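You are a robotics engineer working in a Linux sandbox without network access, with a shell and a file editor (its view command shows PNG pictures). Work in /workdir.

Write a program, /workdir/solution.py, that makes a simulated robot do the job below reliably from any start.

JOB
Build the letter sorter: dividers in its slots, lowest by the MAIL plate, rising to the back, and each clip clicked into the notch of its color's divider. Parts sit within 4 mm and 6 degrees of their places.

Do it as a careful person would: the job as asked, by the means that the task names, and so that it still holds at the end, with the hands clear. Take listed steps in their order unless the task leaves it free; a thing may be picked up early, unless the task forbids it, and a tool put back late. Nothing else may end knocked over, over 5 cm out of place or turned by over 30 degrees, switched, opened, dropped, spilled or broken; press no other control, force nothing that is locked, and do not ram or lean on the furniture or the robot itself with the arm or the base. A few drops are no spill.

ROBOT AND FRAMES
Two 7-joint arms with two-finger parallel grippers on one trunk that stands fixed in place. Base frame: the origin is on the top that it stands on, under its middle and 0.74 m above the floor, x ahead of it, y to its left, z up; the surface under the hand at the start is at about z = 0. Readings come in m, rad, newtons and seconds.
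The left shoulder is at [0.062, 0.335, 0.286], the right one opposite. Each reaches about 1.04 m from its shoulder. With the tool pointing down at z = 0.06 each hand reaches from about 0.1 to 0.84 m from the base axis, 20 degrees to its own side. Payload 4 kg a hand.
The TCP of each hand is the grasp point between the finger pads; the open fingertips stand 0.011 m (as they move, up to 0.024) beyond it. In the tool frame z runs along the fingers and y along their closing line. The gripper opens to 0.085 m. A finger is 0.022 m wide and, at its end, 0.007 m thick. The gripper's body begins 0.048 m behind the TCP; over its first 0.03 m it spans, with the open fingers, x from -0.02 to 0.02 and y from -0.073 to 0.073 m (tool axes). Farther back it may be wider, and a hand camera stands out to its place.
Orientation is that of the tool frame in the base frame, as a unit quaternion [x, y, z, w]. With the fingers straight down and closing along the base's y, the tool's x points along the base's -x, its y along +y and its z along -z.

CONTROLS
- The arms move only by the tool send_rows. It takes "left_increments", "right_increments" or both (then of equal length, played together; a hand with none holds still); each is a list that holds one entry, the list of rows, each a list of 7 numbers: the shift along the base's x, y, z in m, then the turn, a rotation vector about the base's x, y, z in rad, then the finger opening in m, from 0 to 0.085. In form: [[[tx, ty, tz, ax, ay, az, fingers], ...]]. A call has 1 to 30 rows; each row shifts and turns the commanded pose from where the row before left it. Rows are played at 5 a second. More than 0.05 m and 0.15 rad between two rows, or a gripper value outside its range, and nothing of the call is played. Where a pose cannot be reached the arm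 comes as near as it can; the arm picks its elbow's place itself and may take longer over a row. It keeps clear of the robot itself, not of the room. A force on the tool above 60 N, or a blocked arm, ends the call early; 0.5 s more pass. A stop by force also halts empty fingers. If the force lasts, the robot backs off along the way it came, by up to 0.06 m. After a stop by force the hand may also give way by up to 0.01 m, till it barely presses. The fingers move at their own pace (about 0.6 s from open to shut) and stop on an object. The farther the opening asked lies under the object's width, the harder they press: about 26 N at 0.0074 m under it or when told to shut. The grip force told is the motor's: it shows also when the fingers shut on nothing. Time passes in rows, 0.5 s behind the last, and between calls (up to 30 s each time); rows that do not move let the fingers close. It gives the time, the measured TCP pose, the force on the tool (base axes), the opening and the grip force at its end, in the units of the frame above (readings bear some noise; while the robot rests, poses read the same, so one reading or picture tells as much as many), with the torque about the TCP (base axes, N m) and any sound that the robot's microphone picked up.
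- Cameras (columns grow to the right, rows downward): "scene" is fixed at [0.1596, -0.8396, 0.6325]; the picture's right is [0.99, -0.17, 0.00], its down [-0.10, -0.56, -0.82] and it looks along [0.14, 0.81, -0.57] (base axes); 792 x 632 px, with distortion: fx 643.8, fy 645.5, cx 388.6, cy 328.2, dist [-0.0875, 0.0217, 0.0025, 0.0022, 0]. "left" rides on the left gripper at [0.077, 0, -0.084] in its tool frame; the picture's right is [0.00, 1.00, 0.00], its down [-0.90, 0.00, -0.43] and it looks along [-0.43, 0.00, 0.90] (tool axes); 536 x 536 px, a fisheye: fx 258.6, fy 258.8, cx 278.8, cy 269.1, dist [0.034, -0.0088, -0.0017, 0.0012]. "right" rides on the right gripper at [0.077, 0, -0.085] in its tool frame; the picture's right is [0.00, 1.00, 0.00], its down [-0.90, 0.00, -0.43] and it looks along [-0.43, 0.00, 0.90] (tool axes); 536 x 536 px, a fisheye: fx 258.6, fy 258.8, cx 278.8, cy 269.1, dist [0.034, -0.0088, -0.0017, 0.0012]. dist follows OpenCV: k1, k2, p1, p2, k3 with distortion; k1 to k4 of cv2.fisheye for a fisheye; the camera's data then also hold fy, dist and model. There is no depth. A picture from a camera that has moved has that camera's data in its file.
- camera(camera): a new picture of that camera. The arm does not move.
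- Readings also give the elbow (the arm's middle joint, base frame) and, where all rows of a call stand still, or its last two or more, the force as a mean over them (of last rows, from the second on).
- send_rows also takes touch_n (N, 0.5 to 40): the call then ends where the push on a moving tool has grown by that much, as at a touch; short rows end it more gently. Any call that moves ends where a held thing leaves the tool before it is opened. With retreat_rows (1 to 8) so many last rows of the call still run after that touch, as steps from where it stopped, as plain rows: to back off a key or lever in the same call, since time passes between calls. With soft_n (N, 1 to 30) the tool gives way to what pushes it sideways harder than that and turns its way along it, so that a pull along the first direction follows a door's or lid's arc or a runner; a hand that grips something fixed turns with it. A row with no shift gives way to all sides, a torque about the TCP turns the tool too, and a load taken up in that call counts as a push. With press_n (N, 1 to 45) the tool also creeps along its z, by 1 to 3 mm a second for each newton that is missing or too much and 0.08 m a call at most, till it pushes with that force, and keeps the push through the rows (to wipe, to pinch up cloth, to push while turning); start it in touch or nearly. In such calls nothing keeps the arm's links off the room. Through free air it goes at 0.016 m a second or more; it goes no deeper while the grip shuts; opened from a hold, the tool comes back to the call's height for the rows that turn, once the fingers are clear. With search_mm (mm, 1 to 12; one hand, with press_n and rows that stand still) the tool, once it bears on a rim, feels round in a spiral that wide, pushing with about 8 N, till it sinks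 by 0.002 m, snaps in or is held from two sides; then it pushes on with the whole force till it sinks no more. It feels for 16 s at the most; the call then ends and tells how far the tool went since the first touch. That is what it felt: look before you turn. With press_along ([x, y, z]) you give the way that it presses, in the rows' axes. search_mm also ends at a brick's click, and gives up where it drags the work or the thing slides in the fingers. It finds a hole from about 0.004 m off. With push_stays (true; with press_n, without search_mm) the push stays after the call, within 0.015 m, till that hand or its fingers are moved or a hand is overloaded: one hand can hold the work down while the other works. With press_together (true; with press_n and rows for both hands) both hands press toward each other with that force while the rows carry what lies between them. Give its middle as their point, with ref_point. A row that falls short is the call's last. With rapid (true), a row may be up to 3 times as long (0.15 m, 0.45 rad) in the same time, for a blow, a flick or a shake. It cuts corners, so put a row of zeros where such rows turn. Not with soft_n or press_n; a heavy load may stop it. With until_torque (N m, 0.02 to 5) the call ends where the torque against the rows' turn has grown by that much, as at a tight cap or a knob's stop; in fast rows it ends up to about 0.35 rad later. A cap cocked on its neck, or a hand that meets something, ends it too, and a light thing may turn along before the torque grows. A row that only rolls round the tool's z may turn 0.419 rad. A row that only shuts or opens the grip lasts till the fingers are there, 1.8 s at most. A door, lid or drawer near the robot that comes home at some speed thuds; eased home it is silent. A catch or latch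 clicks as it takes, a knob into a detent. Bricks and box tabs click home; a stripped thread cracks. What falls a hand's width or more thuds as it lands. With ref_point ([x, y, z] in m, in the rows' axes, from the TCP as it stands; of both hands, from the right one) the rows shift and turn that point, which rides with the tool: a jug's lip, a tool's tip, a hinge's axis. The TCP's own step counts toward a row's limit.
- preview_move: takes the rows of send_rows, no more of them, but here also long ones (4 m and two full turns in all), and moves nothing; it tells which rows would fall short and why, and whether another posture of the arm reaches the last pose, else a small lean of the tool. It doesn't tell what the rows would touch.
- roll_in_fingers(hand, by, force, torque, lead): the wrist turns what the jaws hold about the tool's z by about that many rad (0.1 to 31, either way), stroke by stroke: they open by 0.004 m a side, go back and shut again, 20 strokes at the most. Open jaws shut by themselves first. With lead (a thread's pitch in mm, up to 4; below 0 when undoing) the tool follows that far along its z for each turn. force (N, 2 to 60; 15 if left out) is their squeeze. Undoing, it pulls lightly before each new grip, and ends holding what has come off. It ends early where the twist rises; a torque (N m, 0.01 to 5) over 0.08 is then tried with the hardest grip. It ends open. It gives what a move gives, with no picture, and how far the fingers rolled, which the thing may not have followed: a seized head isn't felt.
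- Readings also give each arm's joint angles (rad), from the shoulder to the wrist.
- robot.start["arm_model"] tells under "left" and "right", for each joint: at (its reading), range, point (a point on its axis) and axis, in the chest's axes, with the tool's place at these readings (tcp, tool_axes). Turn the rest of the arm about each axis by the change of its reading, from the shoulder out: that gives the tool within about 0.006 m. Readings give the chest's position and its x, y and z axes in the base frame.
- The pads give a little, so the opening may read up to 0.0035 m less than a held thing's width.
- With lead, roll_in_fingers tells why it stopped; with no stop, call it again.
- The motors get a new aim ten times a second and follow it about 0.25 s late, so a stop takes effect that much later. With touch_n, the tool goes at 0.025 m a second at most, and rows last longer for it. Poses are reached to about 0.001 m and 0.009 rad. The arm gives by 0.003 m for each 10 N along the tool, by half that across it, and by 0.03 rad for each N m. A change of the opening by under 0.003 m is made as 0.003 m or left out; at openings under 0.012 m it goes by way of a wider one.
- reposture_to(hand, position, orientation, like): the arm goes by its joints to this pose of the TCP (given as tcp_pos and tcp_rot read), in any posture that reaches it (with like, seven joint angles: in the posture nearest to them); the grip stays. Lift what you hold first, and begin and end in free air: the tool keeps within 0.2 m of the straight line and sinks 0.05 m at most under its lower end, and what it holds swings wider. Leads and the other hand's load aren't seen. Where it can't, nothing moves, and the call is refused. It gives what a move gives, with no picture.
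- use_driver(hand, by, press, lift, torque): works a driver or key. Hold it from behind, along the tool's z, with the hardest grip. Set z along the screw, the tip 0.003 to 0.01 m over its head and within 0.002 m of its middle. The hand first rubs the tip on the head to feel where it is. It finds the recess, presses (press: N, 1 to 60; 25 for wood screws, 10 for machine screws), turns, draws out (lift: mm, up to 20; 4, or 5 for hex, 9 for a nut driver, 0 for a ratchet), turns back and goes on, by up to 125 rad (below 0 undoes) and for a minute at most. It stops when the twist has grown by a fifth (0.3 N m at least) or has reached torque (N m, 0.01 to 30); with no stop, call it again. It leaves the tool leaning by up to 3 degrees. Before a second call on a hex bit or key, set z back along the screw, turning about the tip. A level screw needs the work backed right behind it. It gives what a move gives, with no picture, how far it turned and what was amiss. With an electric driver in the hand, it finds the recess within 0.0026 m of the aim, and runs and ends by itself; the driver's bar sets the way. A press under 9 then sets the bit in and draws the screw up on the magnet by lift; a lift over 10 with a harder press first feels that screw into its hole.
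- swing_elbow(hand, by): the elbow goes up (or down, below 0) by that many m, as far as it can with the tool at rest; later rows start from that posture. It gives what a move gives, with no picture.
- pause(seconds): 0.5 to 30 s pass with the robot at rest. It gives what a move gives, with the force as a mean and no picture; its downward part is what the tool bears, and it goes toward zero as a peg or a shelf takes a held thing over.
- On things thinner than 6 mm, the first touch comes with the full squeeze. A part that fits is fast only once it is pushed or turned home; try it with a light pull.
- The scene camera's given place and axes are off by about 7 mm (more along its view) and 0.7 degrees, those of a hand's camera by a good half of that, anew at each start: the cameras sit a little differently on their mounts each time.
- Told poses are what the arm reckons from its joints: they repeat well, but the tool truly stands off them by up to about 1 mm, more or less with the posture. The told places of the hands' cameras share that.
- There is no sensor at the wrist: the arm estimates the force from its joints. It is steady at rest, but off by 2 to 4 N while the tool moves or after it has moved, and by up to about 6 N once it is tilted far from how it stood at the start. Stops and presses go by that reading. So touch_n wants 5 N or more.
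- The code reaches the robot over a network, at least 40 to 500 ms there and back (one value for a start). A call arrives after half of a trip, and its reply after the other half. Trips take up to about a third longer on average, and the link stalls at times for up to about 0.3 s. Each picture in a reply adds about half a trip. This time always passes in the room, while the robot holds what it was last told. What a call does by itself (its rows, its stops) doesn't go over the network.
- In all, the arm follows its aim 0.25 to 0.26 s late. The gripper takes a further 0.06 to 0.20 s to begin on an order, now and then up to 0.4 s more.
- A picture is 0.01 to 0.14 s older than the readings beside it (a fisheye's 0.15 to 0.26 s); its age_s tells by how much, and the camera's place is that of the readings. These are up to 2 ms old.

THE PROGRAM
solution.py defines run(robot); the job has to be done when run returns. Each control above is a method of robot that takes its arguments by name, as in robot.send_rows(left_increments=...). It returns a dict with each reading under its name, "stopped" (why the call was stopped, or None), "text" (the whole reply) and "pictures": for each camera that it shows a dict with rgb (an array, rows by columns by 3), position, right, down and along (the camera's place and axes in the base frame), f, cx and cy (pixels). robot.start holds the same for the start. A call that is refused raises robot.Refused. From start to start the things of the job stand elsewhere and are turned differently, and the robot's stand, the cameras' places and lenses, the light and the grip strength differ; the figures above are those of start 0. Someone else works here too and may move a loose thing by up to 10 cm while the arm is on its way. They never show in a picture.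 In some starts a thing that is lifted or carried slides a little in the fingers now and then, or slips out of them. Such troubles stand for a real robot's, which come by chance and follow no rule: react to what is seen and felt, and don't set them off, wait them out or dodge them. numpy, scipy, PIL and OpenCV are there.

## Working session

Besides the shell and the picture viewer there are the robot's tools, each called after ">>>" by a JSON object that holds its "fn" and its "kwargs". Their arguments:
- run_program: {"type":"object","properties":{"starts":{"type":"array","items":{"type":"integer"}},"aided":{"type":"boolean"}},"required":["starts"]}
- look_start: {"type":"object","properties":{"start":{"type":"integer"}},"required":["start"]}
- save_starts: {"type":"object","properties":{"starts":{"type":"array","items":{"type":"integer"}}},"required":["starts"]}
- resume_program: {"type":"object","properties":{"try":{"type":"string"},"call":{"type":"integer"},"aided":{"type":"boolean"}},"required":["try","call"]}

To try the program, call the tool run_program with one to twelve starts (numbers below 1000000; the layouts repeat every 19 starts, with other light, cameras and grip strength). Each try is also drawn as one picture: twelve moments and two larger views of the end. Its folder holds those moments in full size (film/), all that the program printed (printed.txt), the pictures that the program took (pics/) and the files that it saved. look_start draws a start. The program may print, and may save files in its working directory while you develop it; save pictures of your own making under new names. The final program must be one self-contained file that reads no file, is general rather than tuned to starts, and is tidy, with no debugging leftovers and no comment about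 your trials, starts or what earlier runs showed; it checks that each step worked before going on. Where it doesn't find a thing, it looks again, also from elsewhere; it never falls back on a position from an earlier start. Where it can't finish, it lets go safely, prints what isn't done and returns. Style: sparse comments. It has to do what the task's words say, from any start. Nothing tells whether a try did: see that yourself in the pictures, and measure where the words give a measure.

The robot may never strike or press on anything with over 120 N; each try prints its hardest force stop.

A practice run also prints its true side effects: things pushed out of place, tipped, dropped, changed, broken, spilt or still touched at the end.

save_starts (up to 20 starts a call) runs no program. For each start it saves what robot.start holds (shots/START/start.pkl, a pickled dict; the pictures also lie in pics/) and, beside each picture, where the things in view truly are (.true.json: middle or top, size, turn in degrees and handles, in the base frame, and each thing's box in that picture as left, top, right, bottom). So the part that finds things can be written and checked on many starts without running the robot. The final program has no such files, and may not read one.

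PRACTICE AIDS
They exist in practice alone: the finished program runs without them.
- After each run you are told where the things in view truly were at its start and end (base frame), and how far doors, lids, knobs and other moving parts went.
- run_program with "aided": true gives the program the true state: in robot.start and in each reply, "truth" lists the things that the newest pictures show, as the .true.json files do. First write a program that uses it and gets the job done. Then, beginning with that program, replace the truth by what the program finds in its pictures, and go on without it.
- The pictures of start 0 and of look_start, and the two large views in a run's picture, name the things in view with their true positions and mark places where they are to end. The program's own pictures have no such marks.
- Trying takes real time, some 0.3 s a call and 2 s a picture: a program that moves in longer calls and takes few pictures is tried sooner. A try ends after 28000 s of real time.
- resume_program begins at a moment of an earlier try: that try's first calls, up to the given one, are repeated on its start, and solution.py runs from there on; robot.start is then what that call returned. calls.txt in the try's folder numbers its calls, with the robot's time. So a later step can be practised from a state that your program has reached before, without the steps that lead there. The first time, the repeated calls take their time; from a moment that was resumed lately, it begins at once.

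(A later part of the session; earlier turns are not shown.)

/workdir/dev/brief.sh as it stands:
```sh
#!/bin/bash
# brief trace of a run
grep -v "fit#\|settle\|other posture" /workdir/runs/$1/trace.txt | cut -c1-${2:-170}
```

```bash
cd /workdir; dev/brief.sh 028_start2 190 | grep -v "^        \(red\|yellow\|green\|blue\) clip" | head -150
```

```text
       todo {'blue divider': 0.40117472206131943}
   147 calibrated views..16 [[2.12, -0.44, -2.52, 0.02, -0.42, -0.29], [0.11, -2.83, 5.09, -0.21, 0.26, -0.15]] [-1. -0. -0.]
   147 surveyed cpu 38 views..16 corr [[2.1, -0.4, -2.5, 0.0, -0.4, -0.3], [0.1, -2.8, 5.1, -0.2, 0.3, -0.2]]
        base  [211.8 190.6  -1.1] yaw -90.0 up [-0. -0.  1.] []
        red divider 0.065 [181.4  -5.6  72.7] yaw 73.8 up [-0. -0.  1.] []
        yellow divider 0.081 [156.7 392.4  86.3] yaw 93.6 up [-0.  0.  1.] []
        green divider 0.097 [216.9 396.2 102.9] yaw 93.6 up [0. 0. 1.] []
        blue divider 0.113 [238.1 -22.7 120.1] yaw 73.8 up [ 0.   -0.01  1.  ] []
   147 seat_divider red divider
       plans 76 cpu 0.7 [(0.77, 'right', [0.0, 0.0, 3.0], 0, [0.17, 0.19, 0.07])]
       shut to 0.0 reads 4.0 [-1.6, 0.4, -1.9]
       grip right 0.004 28.5 [-1.6, 0.4, -1.9]
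   203 insert right red divider
       low way True z [124. 134. 134.] n 21
       no look left [0.41 0.23 0.19]
       held [-0.1, 0.0, 6.4, -180.0, 0.0, 0.2] corr [-0.67, -0.46, -2.53, 0.01, 0.22, -0.09]
       feel 5.1 of 23.0 off [-0.4, -0.8, 11.8] 
       search 13.3 off [1.0, -1.3, -1.5]   it sank and bears again, or is held from two sides; the commanded pose is now the measured one
       in slot True
   234 seat_divider yellow divider
       plans 0 cpu 0.7 []
       plans 2 cpu 0.1 [(3.2, 'left', [54.0, -17.0, -1.0], 36, [0.2, 0.19, 0.09])]
       feel 12.3 of 11.5  
       shut to 54.1 reads 54.5 [-0.7, 2.9, 0.0]
Looking again: the fingers did not close on the yellow divider.
   266 back_off 
   348 surveyed cpu 19 views..35 corr [[-0.7, -0.5, -2.5, 0.0, 0.2, -0.1], [0.1, -2.8, 5.1, -0.2, 0.3, -0.2]]
        base  [212.3 190.3  -0.2] yaw -89.8 up [-0. -0.  1.] ['red divider']
        red divider 0.065 [170.3 190.   73.9] yaw 90.2 up [0. 0. 1.] []
        yellow divider 0.081 [155.2 387.1  86.7] yaw 93.6 up [-0.  0.  1.] []
        green divider 0.097 [215.4 392.6 102.6] yaw 93.5 up [0. 0. 1.] []
        blue divider 0.113 [240.7 -22.6 119.9] yaw 74.0 up [-0.01 -0.    1.  ] []
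   348 seat_divider yellow divider
       plans 1 cpu 0.4 [(2.17, 'left', [44.0, 0.0, 1.0], 24, [0.2, 0.19, 0.09])]
       shut to 0.0 reads 4.0 [-1.0, 0.6, -1.2]
       grip left 0.004 28.6 [-1.0, 0.6, -1.2]
   390 insert left yellow divider
       low way True z [167. 191. 216.] n 45
       held [-39.0, 0.0, 18.3, 176.3, -0.0, -36.3] corr [-0.98, -2.83, 5.09, -0.21, 0.52, -0.09]
       feel 2.3 of 23.0 off [-1.2, 0.3, 15.1] 
       search 11.6 off [1.1, -0.4, 7.3]  it sank and bears again, or is held from two sides; the commanded pose is now the measured one
       held [-38.9, -0.0, 17.6, 176.6, -0.0, -35.0] corr [-1.05, -2.83, 5.09, -0.21, 0.53, -0.07]
       feel 4.3 of 23.0 off [0.2, -0.3, 12.6] 
       search 8.2 off [-1.4, -0.5, 6.4]  it sank and bears again, or is held from two sides; the commanded pose is now the measured one
       held [-38.6, -0.0, 14.7, 177.7, -0.0, -28.8] corr [-1.02, -2.83, 5.09, -0.21, 0.52, -0.04]
       feel 3.6 of 23.0 off [-0.1, 0.5, 14.4] 
       search 14.0 off [1.7, -0.2, 0.1]  it sank and bears again, or is held from two sides; the commanded pose is now the measured one
       in slot True
   474 seat_divider green divider
       plans 92 cpu 1.0 [(0.75, 'right', [-10.0, 0.0, -7.0], 24, [0.23, 0.19, 0.11])]
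       shut to 0.0 reads 4.0 [1.8, 0.7, -1.0]
       grip right 0.004 28.3 [1.8, 0.7, -1.0]
   508 insert right green divider
       low way True z [146. 171. 196.] n 19
       no look left [0.41 0.23 0.19]
       held [-10.2, -0.0, -2.1, 0.0, -155.9, -0.0] corr [-0.6, -0.46, -2.53, 0.01, 0.18, 0.09]
       feel 3.5 of 23.0 off [0.1, 0.3, 14.3] 
       search 13.7 off [0.2, -0.2, 0.6]   it sank and bears again, or is held from two sides; the commanded pose is now the measured one
       in slot True
   542 seat_divider blue divider
       plans 328 cpu 2.0 [(0.22, 'right', [0.0, 0.0, -5.0], 0, [0.25, 0.19, 0.12])]
       shut to 0.0 reads 4.0 [-1.4, -1.0, 0.3]
       grip right 0.004 28.1 [-1.4, -1.0, 0.3]
   569 insert right blue divider
       low way True z [163. 173. 174.] n 23
       DROP blue divider 0.40117472206131943 [251.  35. 178.]
       SLIP at 575.8 blue divider tcp [254.  54. 174.] from [241. -22. 115.] None []
Looking again: the blue divider slipped out of the fingers.
   576 back_off 
   678 surveyed cpu 24 views..64 corr [[-0.6, -0.5, -2.5, 0.0, 0.2, 0.1], [-1.0, -2.8, 5.1, -0.2, 0.5, -0.0]]
        base  [212.4 190.4   0.3] yaw -89.8 up [0. 0. 1.] ['red divider', 'yellow divider', 'green divider']
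        red divider 0.065 [170.1 190.3  74.2] yaw 90.2 up [-0. -0.  1.] []
        yellow divider 0.081 [198.1 190.5  90.3] yaw -89.7 up [0. 0. 1.] []
        green divider 0.097 [225.9 190.6 106.4] yaw 90.2 up [-0. -0.  1.] []
        blue divider 0.113 [229.5  65.9  41.7] yaw -96.9 up [-0.    0.93  0.36] []
   678 seat_divider blue divider
       plans 0 cpu 0.3 []
       plans 0 cpu 0.1 []
       plans 16 cpu 3.5 [(5.47, 'left', [-53.0, 19.0, -7.0], 46, [0.36, 0.08, 0.0])]
       feel 11.7 of 11.5  
       shut to 54.1 reads 66.5 [0.8, 0.6, 0.7]
       grip left 0.0665 31.4 [0.8, 0.6, 0.7]
       held [10.7, 53.8, 10.8, -66.5, -52.1, 66.5] corr [-1.02, -2.83, 5.09, -0.21, 0.52, -0.04]
   734 set_down left
       low way True z [ 60.  90. 150.] n 17
       feel 26.1 of 45.0  
       plans 0 cpu 0.3 []
       plans 0 cpu 0.2 []
       plans 18 cpu 4.1 [(7.29, 'right', [-54.0, 18.0, -3.0], 45, [0.39, 0.08, 0.0])]
       feel 11.9 of 11.5  
       shut to 54.1 reads 54.5 [-0.8, 2.0, 0.5]
Looking again: the fingers did not close on the blue divider.
   788 back_off 
   873 surveyed cpu 23 views..80 corr [[-0.6, -0.5, -2.5, 0.0, 0.2, 0.1], [-1.0, -2.8, 5.1, -0.2, 0.5, -0.0]]
        base  [212.3 190.4   0.1] yaw -89.8 up [-0.    0.01  1.  ] ['red divider', 'yellow divider', 'green divider']
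        red divider 0.065 [170.  190.2  73.9] yaw 90.2 up [ 0.   -0.01  1.  ] []
        yellow divider 0.081 [197.9 190.3  90. ] yaw -89.7 up [-0.    0.01  1.  ] []
        green divider 0.097 [225.6 190.4 106.2] yaw 90.2 up [ 0.   -0.01  1.  ] []
        blue divider 0.113 [362.3  94.8  22.2] yaw -146.8 up [-0.08  1.   -0.04] []
   873 seat_divider blue divider
       plans 0 cpu 0.3 []
       plans 0 cpu 0.1 []
       plans 18 cpu 2.9 [(5.8, 'right', [-53.0, 19.0, -7.0], 24, [0.45, 0.34, 0.0])]
       feel 11.9 of 11.5  
       shut to 54.1 reads 66.0 [0.6, -0.7, -0.4]
       grip right 0.066 32.0 [0.6, -0.7, -0.4]
       held [-9.1, -53.1, 10.4, -42.2, 56.9, -84.4] corr [-0.6, -0.46, -2.53, 0.01, 0.18, 0.09]
   929 set_down right
       low way True z [ 60.  76. 118.] n 26
       feel 13.3 of 45.0  
       plans 0 cpu 0.3 []
       plans 1 cpu 0.1 [(2.18, 'left', [-54.0, 18.0, -3.0], 45, [0.25, 0.19, 0.12])]
Looking again: the blue divider is not where it was.
   962 back_off 
  1064 surveyed cpu 24 views..95 corr [[-0.6, -0.5, -2.5, 0.0, 0.2, 0.1], [-1.0, -2.8, 5.1, -0.2, 0.5, -0.0]]
        base  [212.5 190.7  -0. ] yaw -89.9 up [-0.  0.  1.] ['red divider', 'yellow divider', 'green divider']
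        red divider 0.065 [170.1 190.5  73.8] yaw 90.1 up [ 0. -0.  1.] []
        yellow divider 0.081 [198.1 190.6  89.9] yaw -89.8 up [-0.  0.  1.] []
        green divider 0.097 [225.9 190.7 106. ] yaw 90.1 up [ 0. -0.  1.] []
        blue divider 0.113 [429.6 327.6  24.9] yaw 158.5 up [-0.18  0.98  0.08] []
  1064 seat_divider blue divider
       plans 0 cpu 0.3 []
       plans 2 cpu 0.1 [(3.79, 'left', [-54.0, 18.0, -3.0], 40, [0.25, 0.19, 0.12])]
       feel 10.6 of 11.5  
       shut to 54.1 reads 65.3 [0.3, 1.2, -0.1]
       grip left 0.0653 30.3 [0.3, 1.2, -0.1]
       held [-4.8, 53.4, 16.4, -104.2, -97.7, 29.2] corr [-1.02, -2.83, 5.09, -0.21, 0.52, -0.04]
  1118 insert left blue divider
       low way True z [ 84. 135. 170.] n 48
       held [-5.0, 53.5, 16.6, -104.7, -98.6, 28.2] corr [-1.02, -2.83, 5.09, -0.21, 0.52, -0.04]
       no look right [0.41 0.15 0.19]
       no look right [0.42 0.09 0.2 ]
Looking again: the sorter is not where it was.
  1141 back_off 
  1150 set_down left
       low way True z [ 86. 139. 270.] n 46
       feel 38.1 of 45.0  
  1261 surveyed cpu 25 views..112 corr [[-0.6, -0.5, -2.5, 0.0, 0.2, 0.1], [-1.0, -2.8, 5.1, -0.2, 0.5, -0.0]]
        base  [212.3 190.5  -0.1] yaw -89.8 up [-0.  0.  1.] ['red divider', 'yellow divider', 'green divider']
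        red divider 0.065 [169.9 190.3  73.7] yaw 90.2 up [ 0. -0.  1.] []
        yellow divider 0.081 [197.8 190.4  89.8] yaw -89.8 up [-0.    0.01  1.  ] []
        green divider 0.097 [225.8 190.5 106. ] yaw 90.2 up [ 0. -0.  1.] []
        blue divider 0.113 [421.6 323.8  23.7] yaw 158.5 up [-0.17  0.98  0.08] []
  1261 seat_divider blue divider
       plans 0 cpu 0.3 []
       plans 2 cpu 0.1 [(2.59, 'left', [-54.0, 18.0, -3.0], 40, [0.25, 0.19, 0.12])]
       feel 11.8 of 11.5  
       shut to 54.1 reads 66.0 [-1.5, 2.6, 0.2]
       grip left 0.066 31.7 [-1.5, 2.6, 0.2]
       held [-4.1, 53.5, 17.0, -100.2, -92.7, 32.0] corr [-1.02, -2.83, 5.09, -0.21, 0.52, -0.04]
```

```bash
cd /workdir; for s in 1 6; do echo "=== $s"; dev/brief.sh 028_start$s 170 | grep -v "^        \(red\|yellow\|green\|blue\) clip\|no look\|base  " | sed -n '/DROP/,$p' | head -64; done
```

```text
=== 1
       DROP blue divider 0.8663273225754552 [268.  32. 213.]
       SLIP at 365.8 blue divider tcp [271.  55. 179.] from [ 249. -109.  114.] None []
Looking again: the blue divider slipped out of the fingers.
   366 back_off 
   440 surveyed cpu 49 views..47 corr [[-2.3, 3.7, -3.0, -0.2, 0.2, -0.3], [-0.6, 4.3, 2.6, 0.0, 0.1, -0.0]]
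        red divider 0.065 [169.9  89.6  73.8] yaw 90.0 up [ 0. -0.  1.] []
        yellow divider 0.081 [197.7  89.6  90. ] yaw 90.0 up [ 0. -0.  1.] []
        blue divider 0.113 [216.4  36.6 123.2] yaw 90.0 up [ 0.   -0.49  0.87] []
Looking again: the green divider is not to be seen.
   440 back_off 
   556 surveyed cpu 52 views..58 corr [[-2.3, 3.7, -3.0, -0.2, 0.2, -0.3], [-0.6, 4.3, 2.6, 0.0, 0.1, -0.0]]
        red divider 0.065 [170.1  90.1  73.4] yaw 89.9 up [0. 0. 1.] []
        yellow divider 0.081 [198.1  90.1  89.4] yaw 89.8 up [0. 0. 1.] []
        blue divider 0.113 [216.5  36.7 123. ] yaw 90.0 up [ 0.   -0.49  0.87] []
Looking again: the green divider is not to be seen.
   556 back_off 
   650 surveyed cpu 47 views..69 corr [[-2.3, 3.7, -3.0, -0.2, 0.2, -0.3], [-0.6, 4.3, 2.6, 0.0, 0.1, -0.0]]
        red divider 0.065 [170.1  89.9  74. ] yaw 89.9 up [ 0. -0.  1.] []
        yellow divider 0.081 [198.   89.8  90. ] yaw 89.9 up [ 0. -0.  1.] []
        blue divider 0.113 [216.5  36.7 123.3] yaw -90.0 up [-0.    0.49  0.87] []
Looking again: the green divider is not to be seen.
   650 back_off 
   757 surveyed cpu 51 views..80 corr [[-2.3, 3.7, -3.0, -0.2, 0.2, -0.3], [-0.6, 4.3, 2.6, 0.0, 0.1, -0.0]]
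        red divider 0.065 [170.1  89.5  74.6] yaw 89.9 up [-0.   -0.01  1.  ] []
        yellow divider 0.081 [198.   89.5  90.7] yaw 89.9 up [-0. -0.  1.] []
        blue divider 0.113 [216.4  36.8 123.5] yaw 89.9 up [ 0.   -0.49  0.87] []
Looking again: the green divider is not to be seen.
   757 back_off 
Not done: the green divider is not in its slot; the blue divider is not in its slot; the red clip is not clicked on; the yellow clip is not clicked on; the green clip is 
cpu 251 MB 505
=== 6
       DROP green divider 0.921816174867355 [293. 185. 158.]
       SLIP at 339.7 green divider tcp [295. 157. 143.] from [274. 350. 100.] None []
Looking again: the green divider slipped out of the fingers.
   340 back_off 
   427 surveyed cpu 24 views..41 corr [[-3.9, 5.0, 2.3, 0.2, 0.1, -0.4], [3.7, -0.2, -3.6, -0.4, 0.0, -0.0]]
        red divider 0.065 [219.2 140.6  74.3] yaw 90.2 up [-0.  0.  1.] []
        yellow divider 0.081 [247.6 140.6  90.3] yaw 90.1 up [-0. -0.  1.] []
        green divider 0.097 [391.1 163.1   3.5] yaw -93.4 up [ 0.02 -0.94 -0.34] []
        blue divider 0.113 [264.4 -61.3 118.7] yaw 93.7 up [-0. -0.  1.] []
   427 seat_divider green divider
       plans 0 cpu 0.3 []
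       plans 0 cpu 0.1 []
       plans 8 cpu 1.6 [(5.51, 'right', [53.0, -19.0, -7.0], 7, [0.5, 0.27, 0.0])]
       feel 9.8 of 11.5  
       shut to 54.1 reads 65.9 [-2.7, 1.2, 5.6]
       grip right 0.0659 40.5 [-2.7, 1.2, 5.6]
       held [10.2, 54.2, 13.3, 43.8, -57.8, -85.4] corr [-3.86, 4.95, 2.34, 0.24, 0.09, -0.44]
   487 set_down right
       low way True z [59. 60. 97.] n 17
       feel 6.6 of 45.0  
       plans 0 cpu 0.3 []
       plans 3 cpu 0.2 [(2.3, 'left', [-54.0, -18.0, -3.0], 45, [0.28, 0.14, 0.11])]
       feel 11.0 of 11.5  
       shut to 54.1 reads 65.9 [1.1, 0.6, 1.9]
       grip left 0.0659 41.3 [1.1, 0.6, 1.9]
       held [-4.3, -52.6, 16.0, 104.2, -97.6, -29.0] corr [3.69, -0.23, -3.55, -0.37, 0.02, -0.0]
   546 insert left green divider
       low way True z [ 84. 180. 203.] n 60
       SLIP at 560.9 green divider tcp [322. 105. 179.] from [464. 313.  35.] stopped in row 25 (left hand): the held thing left the tool; the commanded pose is now the m
Looking again: the green divider slipped out of the fingers.
   561 back_off 
   667 surveyed cpu 26 views..58 corr [[-3.9, 5.0, 2.3, 0.2, 0.1, -0.4], [3.7, -0.2, -3.6, -0.4, 0.0, -0.0]]
        red divider 0.065 [219.1 140.4  73.7] yaw 90.1 up [-0. -0.  1.] []
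        yellow divider 0.081 [247.5 140.6  89.7] yaw 90.1 up [-0. -0.  1.] []
        green divider 0.097 [435.7  84.4  15.2] yaw -146.8 up [-0.   -0.99 -0.16] []
        blue divider 0.113 [264.4 -60.9 118.1] yaw 93.7 up [-0. -0.  1.] []
   667 seat_divider green divider
       plans 0 cpu 0.3 []
       plans 2 cpu 0.2 [(2.93, 'right', [-54.0, -18.0, -3.0], 54, [0.28, 0.14, 0.11])]
       feel 11.0 of 11.5  
       shut to 54.1 reads 65.5 [0.5, 1.4, 5.9]
       grip right 0.0655 39.7 [0.5, 1.4, 5.9]
       SLIP at 724.0 green divider tcp [479. 115.  55.] from [481. 114.  29.] stopped in row 3 (right hand): the held thing left the tool; the commanded pose is now the m
Looking again: the green divider slipped out of the fingers.
   724 back_off 
   813 surveyed cpu 27 views..71 corr [[-3.9, 5.0, 2.3, 0.2, 0.1, -0.4], [3.7, -0.2, -3.6, -0.4, 0.0, -0.0]]
        red divider 0.065 [219.1 139.9  74.2] yaw 90.1 up [0. 0. 1.] []
        yellow divider 0.081 [247.5 140.   90.1] yaw 90.1 up [ 0. -0.  1.] []
        green divider 0.097 [446.   91.5  10.9] yaw -106.2 up [ 0.05 -1.    0.04] []
        blue divider 0.113 [264.6 -62.3 118.8] yaw 93.7 up [0. 0. 1.] []
   813 seat_divider green divider
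       plans 0 cpu 0.3 []
       plans 3 cpu 0.2 [(3.89, 'left', [-54.0, -18.0, -3.0], 43, [0.28, 0.14, 0.11])]
       feel 4.3 of 11.5  
       shut to 54.1 reads 54.7 [1.6, -1.2, 3.5]
Looking again: the fingers did not close on the green divider.
   870 back_off 
   973 surveyed cpu 26 views..84 corr [[-3.9, 5.0, 2.3, 0.2, 0.1, -0.4], [3.7, -0.2, -3.6, -0.4, 0.0, -0.0]]
        red divider 0.065 [219.2 140.6  74.3] yaw 90.1 up [-0. -0.  1.] []
        yellow divider 0.081 [247.5 140.8  90.3] yaw 90.1 up [-0. -0.  1.] []
        green divider 0.097 [441.1  77.5   8.1] yaw -109.2 up [ 0.02 -1.   -0.03] []
        blue divider 0.113 [264.5 -61.3 118.8] yaw 93.8 up [-0. -0.  1.] []
   973 seat_divider green divider
       plans 0 cpu 0.3 []
```

```bash
cd /workdir; for s in 3 7 9; do echo "=== $s"; dev/brief.sh 028_start$s 170 | grep -v "^        \(red\|yellow\|green\|blue\) divider\|no look\|base  \|^        \(red\|blue\) clip" | tac | sed '/DROP/q' | tac | head -56; done
```

```text
=== 3
       DROP green clip 0.8590456944243499 [248. -19. 127.]
       SLIP at 1143.2 green clip tcp [257.  -1. 160.] from [ 165. -173.   36.] None []
Looking again: the green clip slipped out of the fingers.
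  1143 back_off 
  1222 surveyed cpu 15 views..97 corr [[-2.1, -0.2, -6.9, -0.5, 0.3, -0.2], [1.0, -4.2, -11.8, -0.1, 0.7, 0.2]]
        yellow clip  [247.5  38.9  85.4] yaw 90.1 up [0. 0. 1.] []
        green clip  [259.4  -2.1  33.7] yaw 82.4 up [-0.  0.  1.] []
  1222 mount_clip green clip green divider
       plans 0 cpu 0.0 []
       plans 0 cpu 0.1 []
       plans 0 cpu 0.0 []
       plans 0 cpu 0.1 []
  1222 free_clip green clip
       plans 4 cpu 0.5 [(1.21, 'left', [0.0, 9.0, 22.0], 8, [0.2, -0.13, 0.01])]
       plans 78 cpu 0.5 [(1.76, 'right', [34.0, 0.0, 3.0], 0, [0.25, 0.04, 0.09])]
       plans 0 cpu 0.1 []
       plans 80 cpu 0.5 [(1.81, 'left', [34.0, 0.0, 3.0], 0, [0.28, 0.04, 0.11])]
       shut to 0.0 reads 4.1 [-2.1, 1.0, 2.7]
       grip right 0.0041 22.4 [-2.1, 1.0, 2.7]
       plans 0 cpu 0.1 []
Looking again: no hand can reach the green clip.
  1300 back_off 
  1300 set_down right
       low way True z [150. 240. 440.] n 66
       feel 35.3 of 45.0 off [0.0, 0.5, -0.0] 
  1420 surveyed cpu 23 views..114 corr [[-2.1, -0.2, -6.9, -0.5, 0.3, -0.2], [1.0, -4.2, -11.8, -0.1, 0.7, 0.2]]
        yellow clip  [247.8  39.6  85.6] yaw -89.9 up [-0.01 -0.    1.  ] []
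        green clip  [ 412.5 -397.8  106.4] yaw -52.1 up [-0.68 -0.72 -0.16] []
  1420 mount_clip green clip green divider
       plans 0 cpu 0.0 []
       plans 1 cpu 0.2 [(7.12, 'right', [-20.0, -19.0, -0.0], 15, [0.25, -0.4, 0.01])]
Looking again: the green clip is not where it was.
  1450 back_off 
  1531 surveyed cpu 15 views..126 corr [[-2.1, -0.2, -6.9, -0.5, 0.3, -0.2], [1.0, -4.2, -11.8, -0.1, 0.7, 0.2]]
        yellow clip  [247.8  39.7  85.5] yaw -90.1 up [-0.  0.  1.] []
        green clip  [259.4  -2.1  33.6] yaw 84.4 up [-0. -0.  1.] []
  1531 mount_clip green clip green divider
       plans 0 cpu 0.0 []
       plans 0 cpu 0.1 []
       plans 0 cpu 0.0 []
       plans 0 cpu 0.1 []
  1531 free_clip green clip
       plans 8 cpu 0.8 [(1.54, 'left', [0.0, 6.0, 18.0], 15, [0.16, -0.19, 0.01])]
       plans 78 cpu 0.5 [(2.17, 'left', [34.0, 0.0, 3.0], 0, [0.25, 0.04, 0.09])]
       plans 0 cpu 0.1 []
       plans 80 cpu 0.5 [(2.74, 'left', [34.0, 0.0, 3.0], 0, [0.28, 0.04, 0.11])]
       shut to 0.0 reads 4.1 [-4.5, 0.3, 0.4]
       grip right 0.0041 22.0 [-4.5, 0.3, 0.4]
       plans 0 cpu 0.1 []
Looking again: no hand can reach the green clip.
  1608 back_off 
  1608 set_down right
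       low way True z [150. 220. 440.] n 60
       feel 35.2 of 45.0 off [0.5, 0.0, -0.0] 
  1718 surveyed cpu 15 views..143 corr [[-2.1, -0.2, -6.9, -0.5, 0.3, -0.2], [1.0, -4.2, -11.8, -0.1, 0.7, 0.2]]
        yellow clip  [247.6  39.2  86. ] yaw -90.1 up [-0.  0.  1.] []
=== 7
       DROP yellow clip 0.9095557234110496 [205. 123. 134.]
       SLIP at 913.5 yellow clip tcp [204. 137. 147.] from [ 243. -281.   34.] None []
Looking again: the yellow clip slipped out of the fingers.
   914 back_off 
   988 surveyed cpu 33 views..87 corr [[-5.5, -2.0, 5.8, -0.2, 0.8, 0.1], [-0.4, 2.9, 6.9, 0.2, 0.3, -0.3]]
        yellow clip  [212.9 108.3  27.9] yaw 90.0 up [ 0. -1.  0.] []
        green clip  [ 280.7 -141.4    5.4] yaw 89.0 up [0. 1. 0.] []
   988 mount_clip yellow clip yellow divider
       plans 0 cpu 0.0 []
       plans 8 cpu 0.4 [(1.67, 'left', [-12.0, -22.0, -0.0], 30, [0.33, 0.33, 0.01])]
       plans 0 cpu 0.0 []
       plans 8 cpu 0.4 [(3.96, 'left', [-17.0, -22.0, -0.0], 26, [0.22, -0.25, 0.01])]
       shut to 13.0 reads 32.8 [2.0, -1.8, 0.8]
Looking again: the fingers did not close on the yellow clip.
  1049 back_off 
  1152 surveyed cpu 17 views..100 corr [[-5.5, -2.0, 5.8, -0.2, 0.8, 0.1], [-0.4, 2.9, 6.9, 0.2, 0.3, -0.3]]
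        yellow clip  [213.2 107.7  28.7] yaw 90.3 up [-0.  1. -0.] []
        green clip  [ 280.5 -141.4    5.8] yaw 90.2 up [0. 1. 0.] []
  1152 mount_clip yellow clip yellow divider
       plans 0 cpu 0.0 []
       plans 9 cpu 0.5 [(2.4, 'left', [-12.0, 22.0, 0.0], 30, [0.33, 0.33, 0.01])]
       plans 0 cpu 0.0 []
       plans 9 cpu 0.5 [(4.13, 'left', [-12.0, 22.0, 0.0], 30, [0.34, 0.27, 0.01])]
       shut to 13.0 reads 33.3 [-0.6, -2.4, 1.2]
Looking again: the fingers did not close on the yellow clip.
  1202 back_off 
  1288 surveyed cpu 16 views..113 corr [[-5.5, -2.0, 5.8, -0.2, 0.8, 0.1], [-0.4, 2.9, 6.9, 0.2, 0.3, -0.3]]
        yellow clip  [212.9 107.8  28.6] yaw 91.1 up [0. 1. 0.] []
        green clip  [ 280.6 -141.2    5.8] yaw 89.5 up [0. 1. 0.] []
  1288 mount_clip yellow clip yellow divider
       plans 0 cpu 0.0 []
       plans 10 cpu 0.4 [(2.28, 'left', [-12.0, 22.0, 0.0], 30, [0.33, 0.33, 0.01])]
       plans 0 cpu 0.0 []
       plans 10 cpu 0.4 [(3.92, 'right', [-12.0, 22.0, 0.0], 30, [0.33, 0.33, 0.01])]
       shut to 13.0 reads 32.8 [-2.1, -0.9, 1.1]
Looking again: the fingers did not close on the yellow clip.
  1339 back_off 
Not done: the yellow clip is not clicked on; the green clip is not clicked on; the blue clip is not clicked on.
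cpu 181 MB 532
=== 9
       DROP yellow clip 0.8626210478935705 [257.  10. 133.]
       SLIP at 800.6 yellow clip tcp [255.  33. 146.] from [ 286. -261.   36.] None []
Looking again: the yellow clip slipped out of the fingers.
   801 back_off 
   882 surveyed cpu 16 views..84 corr [[0.5, 2.0, -0.6, 0.2, 0.4, -0.3], [-3.6, 0.1, -2.0, 0.1, 0.5, 0.0]]
        yellow clip  [259.8   6.1  35.4] yaw 91.8 up [0. 0. 1.] []
        green clip  [ 250.9 -326.8    7.4] yaw 169.1 up [ 0. -1. -0.] []
   882 mount_clip yellow clip yellow divider
       plans 0 cpu 0.0 []
       plans 0 cpu 0.1 []
       plans 0 cpu 0.0 []
       plans 0 cpu 0.1 []
   882 free_clip yellow clip
       plans 8 cpu 0.8 [(0.78, 'left', [0.0, 9.0, 22.0], 8, [0.16, -0.11, 0.01])]
       plans 74 cpu 0.5 [(1.81, 'right', [-34.0, 0.0, 3.0], 0, [0.25, 0.09, 0.09])]
       plans 4 cpu 0.5 [(1.47, 'left', [0.0, -9.0, 22.0], 8, [0.16, -0.07, 0.01])]
       plans 90 cpu 0.6 [(1.32, 'left', [0.0, 0.0, 3.0], 0, [0.27, 0.09, 0.11])]
       shut to 0.0 reads 3.9 [-1.1, -0.2, 2.5]
       grip left 0.0039 32.0 [-1.1, -0.2, 2.5]
       plans 0 cpu 0.1 []
Looking again: no hand can reach the yellow clip.
   973 back_off 
   973 set_down left
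       low way True z [140. 234. 380.] n 56
       feel 35.2 of 45.0 off [0.7, 0.5, 0.2] snap
  1105 surveyed cpu 18 views..101 corr [[0.5, 2.0, -0.6, 0.2, 0.4, -0.3], [-3.6, 0.1, -2.0, 0.1, 0.5, 0.0]]
        yellow clip  [259.7   7.   35.7] yaw 90.0 up [-0.  0.  1.] []
        green clip  [ 250.6 -326.5    6.9] yaw 168.9 up [ 0. -1. -0.] []
  1105 mount_clip yellow clip yellow divider
       plans 0 cpu 0.0 []
       plans 0 cpu 0.1 []
       plans 0 cpu 0.0 []
       plans 0 cpu 0.1 []
  1105 free_clip yellow clip
       plans 12 cpu 1.3 [(0.84, 'left', [0.0, 9.0, 22.0], 8, [0.16, -0.12, 0.01])]
       plans 48 cpu 0.4 [(2.04, 'left', [34.0, 0.0, 3.0], 0, [0.25, 0.09, 0.09])]
       plans 4 cpu 0.5 [(1.36, 'left', [0.0, -9.0, 22.0], 8, [0.16, -0.08, 0.01])]
       plans 90 cpu 0.6 [(1.5, 'left', [0.0, 0.0, 3.0], 0, [0.27, 0.09, 0.11])]
       shut to 0.0 reads 3.9 [-0.1, 0.6, -2.7]
       grip right 0.0039 32.1 [-0.1, 0.6, -2.7]
       plans 0 cpu 0.1 []
Looking again: no hand can reach the yellow clip.
  1192 back_off 
  1192 set_down right
       low way True z [145. 240. 440.] n 70
       feel 35.1 of 45.0 off [0.1, 1.4, 0.2] 
  1307 surveyed cpu 16 views..118 corr [[0.5, 2.0, -0.6, 0.2, 0.4, -0.3], [-3.6, 0.1, -2.0, 0.1, 0.5, 0.0]]
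        yellow clip  [260.3   6.3  35.5] yaw 89.9 up [-0.  0.  1.] []
        green clip  [ 250.4 -326.7    6.9] yaw 169.1 up [-0. -1. -0.] []
  1307 mount_clip yellow clip yellow divider
       plans 0 cpu 0.0 []
       plans 0 cpu 0.1 []
       plans 0 cpu 0.0 []
       plans 0 cpu 0.1 []
  1307 free_clip yellow clip
       plans 12 cpu 1.1 [(1.11, 'left', [0.0, 9.0, 22.0], 8, [0.16, -0.2, 0.01])]
```

```bash
cd /workdir; grep -n -B9 "sorter is not where" runs/028_start2/trace.txt | cut -c1-250; cat dev/rep.py; sed -n 1,40p dev/t30.py; cat dev/t44.py
```

```text
247-       held [-4.8, 53.4, 16.4, -104.2, -97.7, 29.2] corr [-1.02, -2.83, 5.09, -0.21, 0.52, -0.04]
248-  1118 insert left blue divider
249-       low way True z [ 84. 135. 170.] n 48
250-      fit#69 [99] blue divider 0.92 [0.1, -0.3, -0.1, -1.1, 0.0, -0.3]
251-       held [-5.0, 53.5, 16.6, -104.7, -98.6, 28.2] corr [-1.02, -2.83, 5.09, -0.21, 0.52, -0.04]
252-       no look right [0.41 0.15 0.19]
253-       no look right [0.42 0.09 0.2 ]
254-      fit#70 [100, 101] base 0.94 [0.7, -1.6, -0.1, -0.0, 0.0, 0.2]; red divider 0.00 [-0.8, 1.6, -0.1, 0.0, -0.0, 0.2]; yellow divider 0.00 [0.7, -1.6, -0.1, -0.0, 0.0, 0.2]; green divider 0.00 [-0.6, 1.6, -0.1, 0.0, -0.0, 0.2]
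255-      fit#71 [100, 101] base 0.95 [-0.0, -0.2, -0.2, -0.0, 0.0, 0.0]; red divider 0.00 [0.0, 0.2, -0.2, 0.0, -0.0, 0.0]; yellow divider 0.00 [-0.0, -0.2, -0.2, -0.0, 0.0, 0.0]; green divider 0.00 [0.0, 0.2, -0.2, 0.0, -0.0, 0.0]
256:Looking again: the sorter is not where it was.
--
286-       held [-4.1, 53.5, 17.0, -100.2, -92.7, 32.0] corr [-1.02, -2.83, 5.09, -0.21, 0.52, -0.04]
287-  1317 insert left blue divider
288-       low way True z [ 72. 128. 168.] n 48
289-      fit#77 [116] blue divider 0.91 [0.1, -0.2, -0.1, -0.0, 0.0, -0.1]
290-       held [-4.2, 53.6, 17.2, -100.1, -92.8, 31.9] corr [-1.02, -2.83, 5.09, -0.21, 0.52, -0.04]
291-       no look right [0.41 0.15 0.19]
292-       no look right [0.42 0.09 0.2 ]
293-      fit#78 [117, 118] base 0.79 [0.9, -0.2, -0.1, -0.0, 0.0, 0.2]; red divider 0.00 [-1.0, 0.2, -0.1, 0.0, -0.0, 0.2]; yellow divider 0.00 [0.9, -0.2, -0.1, -0.0, 0.0, 0.2]; green divider 0.00 [-0.8, 0.2, -0.1, 0.0, -0.0, 0.2]
294-      fit#79 [117, 118] base 0.74 [-0.1, -0.2, -0.2, -0.0, -0.0, -0.0]; red divider 0.00 [0.1, 0.2, -0.2, 0.0, 0.0, -0.0]; yellow divider 0.00 [-0.1, -0.2, -0.2, -0.0, -0.0, -0.0]; green divider 0.00 [0.1, 0.2, -0.2, 0.0, 0.0, -0.0]
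295:Looking again: the sorter is not where it was.
exec(open('/workdir/dev/off.py').read())
class Log:
    def __init__(s, run):
        s.dir = run if os.path.isdir(run) else glob.glob('/workdir/runs/%s' % run)[0]
        s.D = D = pickle.load(open(s.dir + '/log.pkl', 'rb'))
        s.robot = FakeRobot(); s.robot.start = D['start']
        s.cell = Cell(s.robot); s.H = {h.name: h for h in s.cell.hands}; s.cache = {}
        s.files = [f for f in sorted(glob.glob(s.dir + '/pics/*.png'), key=lambda f: int(os.path.basename(f).split('_')[0])) if not os.path.basename(f).startswith('000')]
    def view(s, n, corr=True):
        v = s.D['views'][n]; h = s.H[v['hand']]
        s.cell.reply = v['reply']; h.mounts = list(v['mounts'])
        if corr: h.correction = v['corr'].copy()
        if n not in s.cache:
            pic = dict(v['pic'])
            if 'rgb' not in pic: pic['rgb'] = cv2.imread(s.files[v.get('k', n)])[..., ::-1]
            s.cache[n] = View(pic, h); s.cache[n].n = n
        return s.cache[n]
    def make(s, states):
        out = []
        for kind, color, height, pose, carried in states:
            p = Base(pose.copy()) if kind == 'Base' else Divider(color, height, pose.copy()) if kind == 'Divider' else Clip(color, pose.copy())
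            p.names = carried; out.append(p)
        by = {p.name: p for p in out}
        for p in out:
            for n in p.names:
                if n in by: p.carried.append(by[n])
        return by
    def fit(s, k, after=True):
        F = s.D['fits'][k]; V = [s.view(n) for n in F['views']]
        for v, o in zip(V, F['offsets']): v.offset = o.copy() if after else np.eye(4); v.hand.correction = F['corr'][v.hand.name].copy()
        names = [p for p in s.make(F['parts'])]
        allst = {n: st for n, st in zip(s.make(F['scene']), F['scene'])}
        allst.update(zip(names, F['after'] if after else F['parts']))
        by = s.make(list(allst.values()))
        return V, [by[n] for n in names], list(by.values())
    def show(s, ks, out, zoom=3, size=600, cols=3):
        ims = []
        for k in ks:
            V, P, S = s.fit(k)
            for v in V:
                im = np.ascontiguousarray(draw(v, P, S, zoom, size)); cv2.putText(im, 'fit %d view %d' % (k, v.n), (5, 20), 0, 0.6, (255, 0, 0), 2); ims.append(im)
        save(ims, out, cols)
def save(ims, out, cols=3):
    h, w = max(i.shape[0] for i in ims), max(i.shape[1] for i in ims)
    ims = [np.pad(i, ((0, h - i.shape[0]), (0, w - i.shape[1]), (0, 0))) for i in ims]
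    ims += [np.zeros_like(ims[0])] * (-len(ims) % cols)
    cv2.imwrite('/workdir/tmp/' + out, np.vstack([np.hstack(ims[i:i + cols]) for i in range(0, len(ims), cols)])[..., ::-1])
def surveyed(L, first, last, k):
    """cell with the scene of fit k and a survey made of views first..last"""
    c=L.cell; V0,P,S=L.fit(k); by={p.name:p for p in S}
    c.base=by['base']; c.front=-c.base.pose[:3,1]; c.dividers={d.color:d for d in sorted([p for p in S if isinstance(p,Divider)],key=lambda d:d.height)}; c.heights={k:d.height for k,d in c.dividers.items()}
    c.clips={p.color:p for p in S if isinstance(p,Clip)}
    V=[L.view(n) for n in range(first,last+1)]
    for h in c.hands: h.correction=L.D['views'][-1 if L.D['views'][-1]['hand']==h.name else max(i for i,v in enumerate(L.D['views']) if v['hand']==h.name)]['corr'].copy()
    return c,V
def clutter_image(c):
    C=c.clutter; im=np.zeros((*C.heights.shape,3),np.uint8)
    im[...,0]=np.clip(C.heights*1700,0,255); im[...,1]=np.clip(C.bare*4000,0,200); im[...,2]=(C.heights>0)*90
    im=cv2.resize(im,None,fx=3,fy=3,interpolation=cv2.INTER_NEAREST)
    for p in c.parts():
        cv2.polylines(im,[cv2.convexHull(((p.corners()[:,:2]-Grid.LOW)/0.005*3+1)[:,::-1].astype(np.int32))],True,(255,255,255),1)
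    return np.ascontiguousarray(im[::-1,::-1])
exec(open('sv.py').read().split("RUNS=")[0])
import resource
def rss(): return resource.getrusage(resource.RUSAGE_SELF).ru_maxrss//1024
def state(run,n):
    """cell as the survey that ends with view n left it (from the trace), and that survey's views"""
    tr=open(f'/workdir/runs/{run}/trace.txt').read().split('\n'); i=next(i for i,l in enumerate(tr) if re.search(r'surveyed cpu \d+ views\.\.%d '%n,l))
    L=Log(run); c=L.cell; D=L.D['views']
    ks=[]; k=n
    while abs(D[k]['pic']['position'][2]-0.35)<0.02 and len(ks)<11: ks.append(k); k-=1
    if n<18: ks=range(9)
    V=[L.view(k) for k in sorted(ks)]
    for h in c.hands: h.correction=([v for v in D[:n+1] if v['hand']==h.name][-1] if n>17 else next(v for v in D[n+1:] if v['hand']==h.name))['corr'].copy()
    c.heights=dict(zip(COLORS,DIVIDER_HEIGHTS)); c.dividers={}; c.clips={}; names={}
    for l in tr[i+1:i+10]:
        m=re.match(r'\s+(base|\w+ divider|\w+ clip) \S* \[([^\]]*)\] yaw (\S+) up \[([^\]]*)\] (\[.*\])',l)
        if not m: break
        name=m.group(1); p=np.array(m.group(2).split(),float)/1000; up=unit(np.array(m.group(4).split(),float))
        R0=Rotation.align_vectors([Z],[up])[0].as_matrix(); pose=frame(R0); pose=shift(p)@turn(Z,float(m.group(3))-heading(pose))@pose
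        col=name.split()[0]
        part=Base(pose) if name=='base' else Divider(col,c.heights[col],pose) if 'divider' in name else Clip(col,pose)
        names[name]=(part,eval(m.group(5)))
        if name=='base': c.base=part
        else: (c.dividers if 'divider' in name else c.clips)[col]=part
    for part,car in names.values(): part.carried=[names[k][0] for k in car]
    c.front=-c.base.pose[:3,1]; c.clicked={k.color for d in c.base.carried for k in d.carried}
    c.reply=dict(D[n]['reply'])
    for h in c.hands:
        pose=h.arm.forward(h.home)[2][0]
        c.reply.update({h.name+'_joint angles':h.home.tolist(),h.name+'_tcp_pos':pose[:3,3].tolist(),h.name+'_tcp_rot':Rotation.from_matrix(pose[:3,:3]).as_quat().tolist()})
    return L,c,V
if __name__=='__main__':
    print('start',rss())
    L,c,V=state('024_start0',103); print(len(V),rss())
    base=c.base; find_sorter(V,base,c.front); print('sorter',rss())
    over=sorted(V,key=lambda view: np.linalg.norm((view.eye - base.pose[:3, 3])[:2]))[:2]
    d=c.dividers['red']; k=Clip('red',d.pose); k.put(k.seat(d)); d.carried=[k]
    fit(over, base.family(), base.family(), {view: leeway(1, 0.15) for view in over}, 4)
    for v in V:
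        k.put(k.seat(d)); print(v.n, v.eye, fit([v],[k],base.family(),{k:leeway(0.3,0.2)},6))
    k.put(k.seat(d)); print(fit(over,[k],base.family(),{k:leeway(0.3,0.2)},6))
exec(open('t30.py').read().split("if __name__")[0])
import sys
rng=np.random.default_rng(1)
RESTS={'stand':(np.eye(4),0.0125),'upside':(turn(X,180),0.0125),'end':(turn(Y,90),0.02),'lie':(turn(X,90),0.007)}
for run,n in (('025_start7',86),('025_start9',84),('025_start3',127)):
    L,c,V=state(run,n); c.clutter=Clutter(V,c.parts()); base=c.base
    for gap in range(3):
      for rest,(R,z) in RESTS.items():
        col=COLORS[min(3,gap+1)]
        for d in base.carried:
            d.carried=[]
            if COLORS.index(d.color)<COLORS.index(col):
                k=Clip(d.color,d.pose); k.put(k.seat(d)); d.carried=[k]; c.clips[d.color]=k
            elif d.color!=col and c.clips[d.color].pose[2,3]>0.02: c.clips[d.color]=None if False else Clip(d.color,shift(0.6,0.6,0))
        along,across=rng.uniform(-0.07,0.07),rng.choice([-0.005,0,0.005])*(rest!='lie')
        clip=Clip(col,base.pose@shift(along,-0.028+0.028*gap+across,0.024+z)@R); c.clips[col]=clip
        out=[]
        for d in sorted(base.carried, key=lambda other: abs((inverse(other.pose) @ clip.pose)[1, 3]))[:2]:
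            rescues=Planner(c,clip,d.family()).shifting_plans(5); lifts=Planner(c,d,d.carried).plans(FACE_GRASPS,d.pose[None])
            for h in c.hands:
                r=[p.cost for p in rescues if p.hand is h]; l=[p.cost for p in lifts if p.hand is not h]
                out.append('%s/%s r%d %.1f l%.1f'%(d.color[0],h.name[0],len(r),min(r,default=99),min(l,default=99)))
        print(run,gap,rest,'%.0f %.0f'%(along*1000,across*1000),out,flush=True)
```

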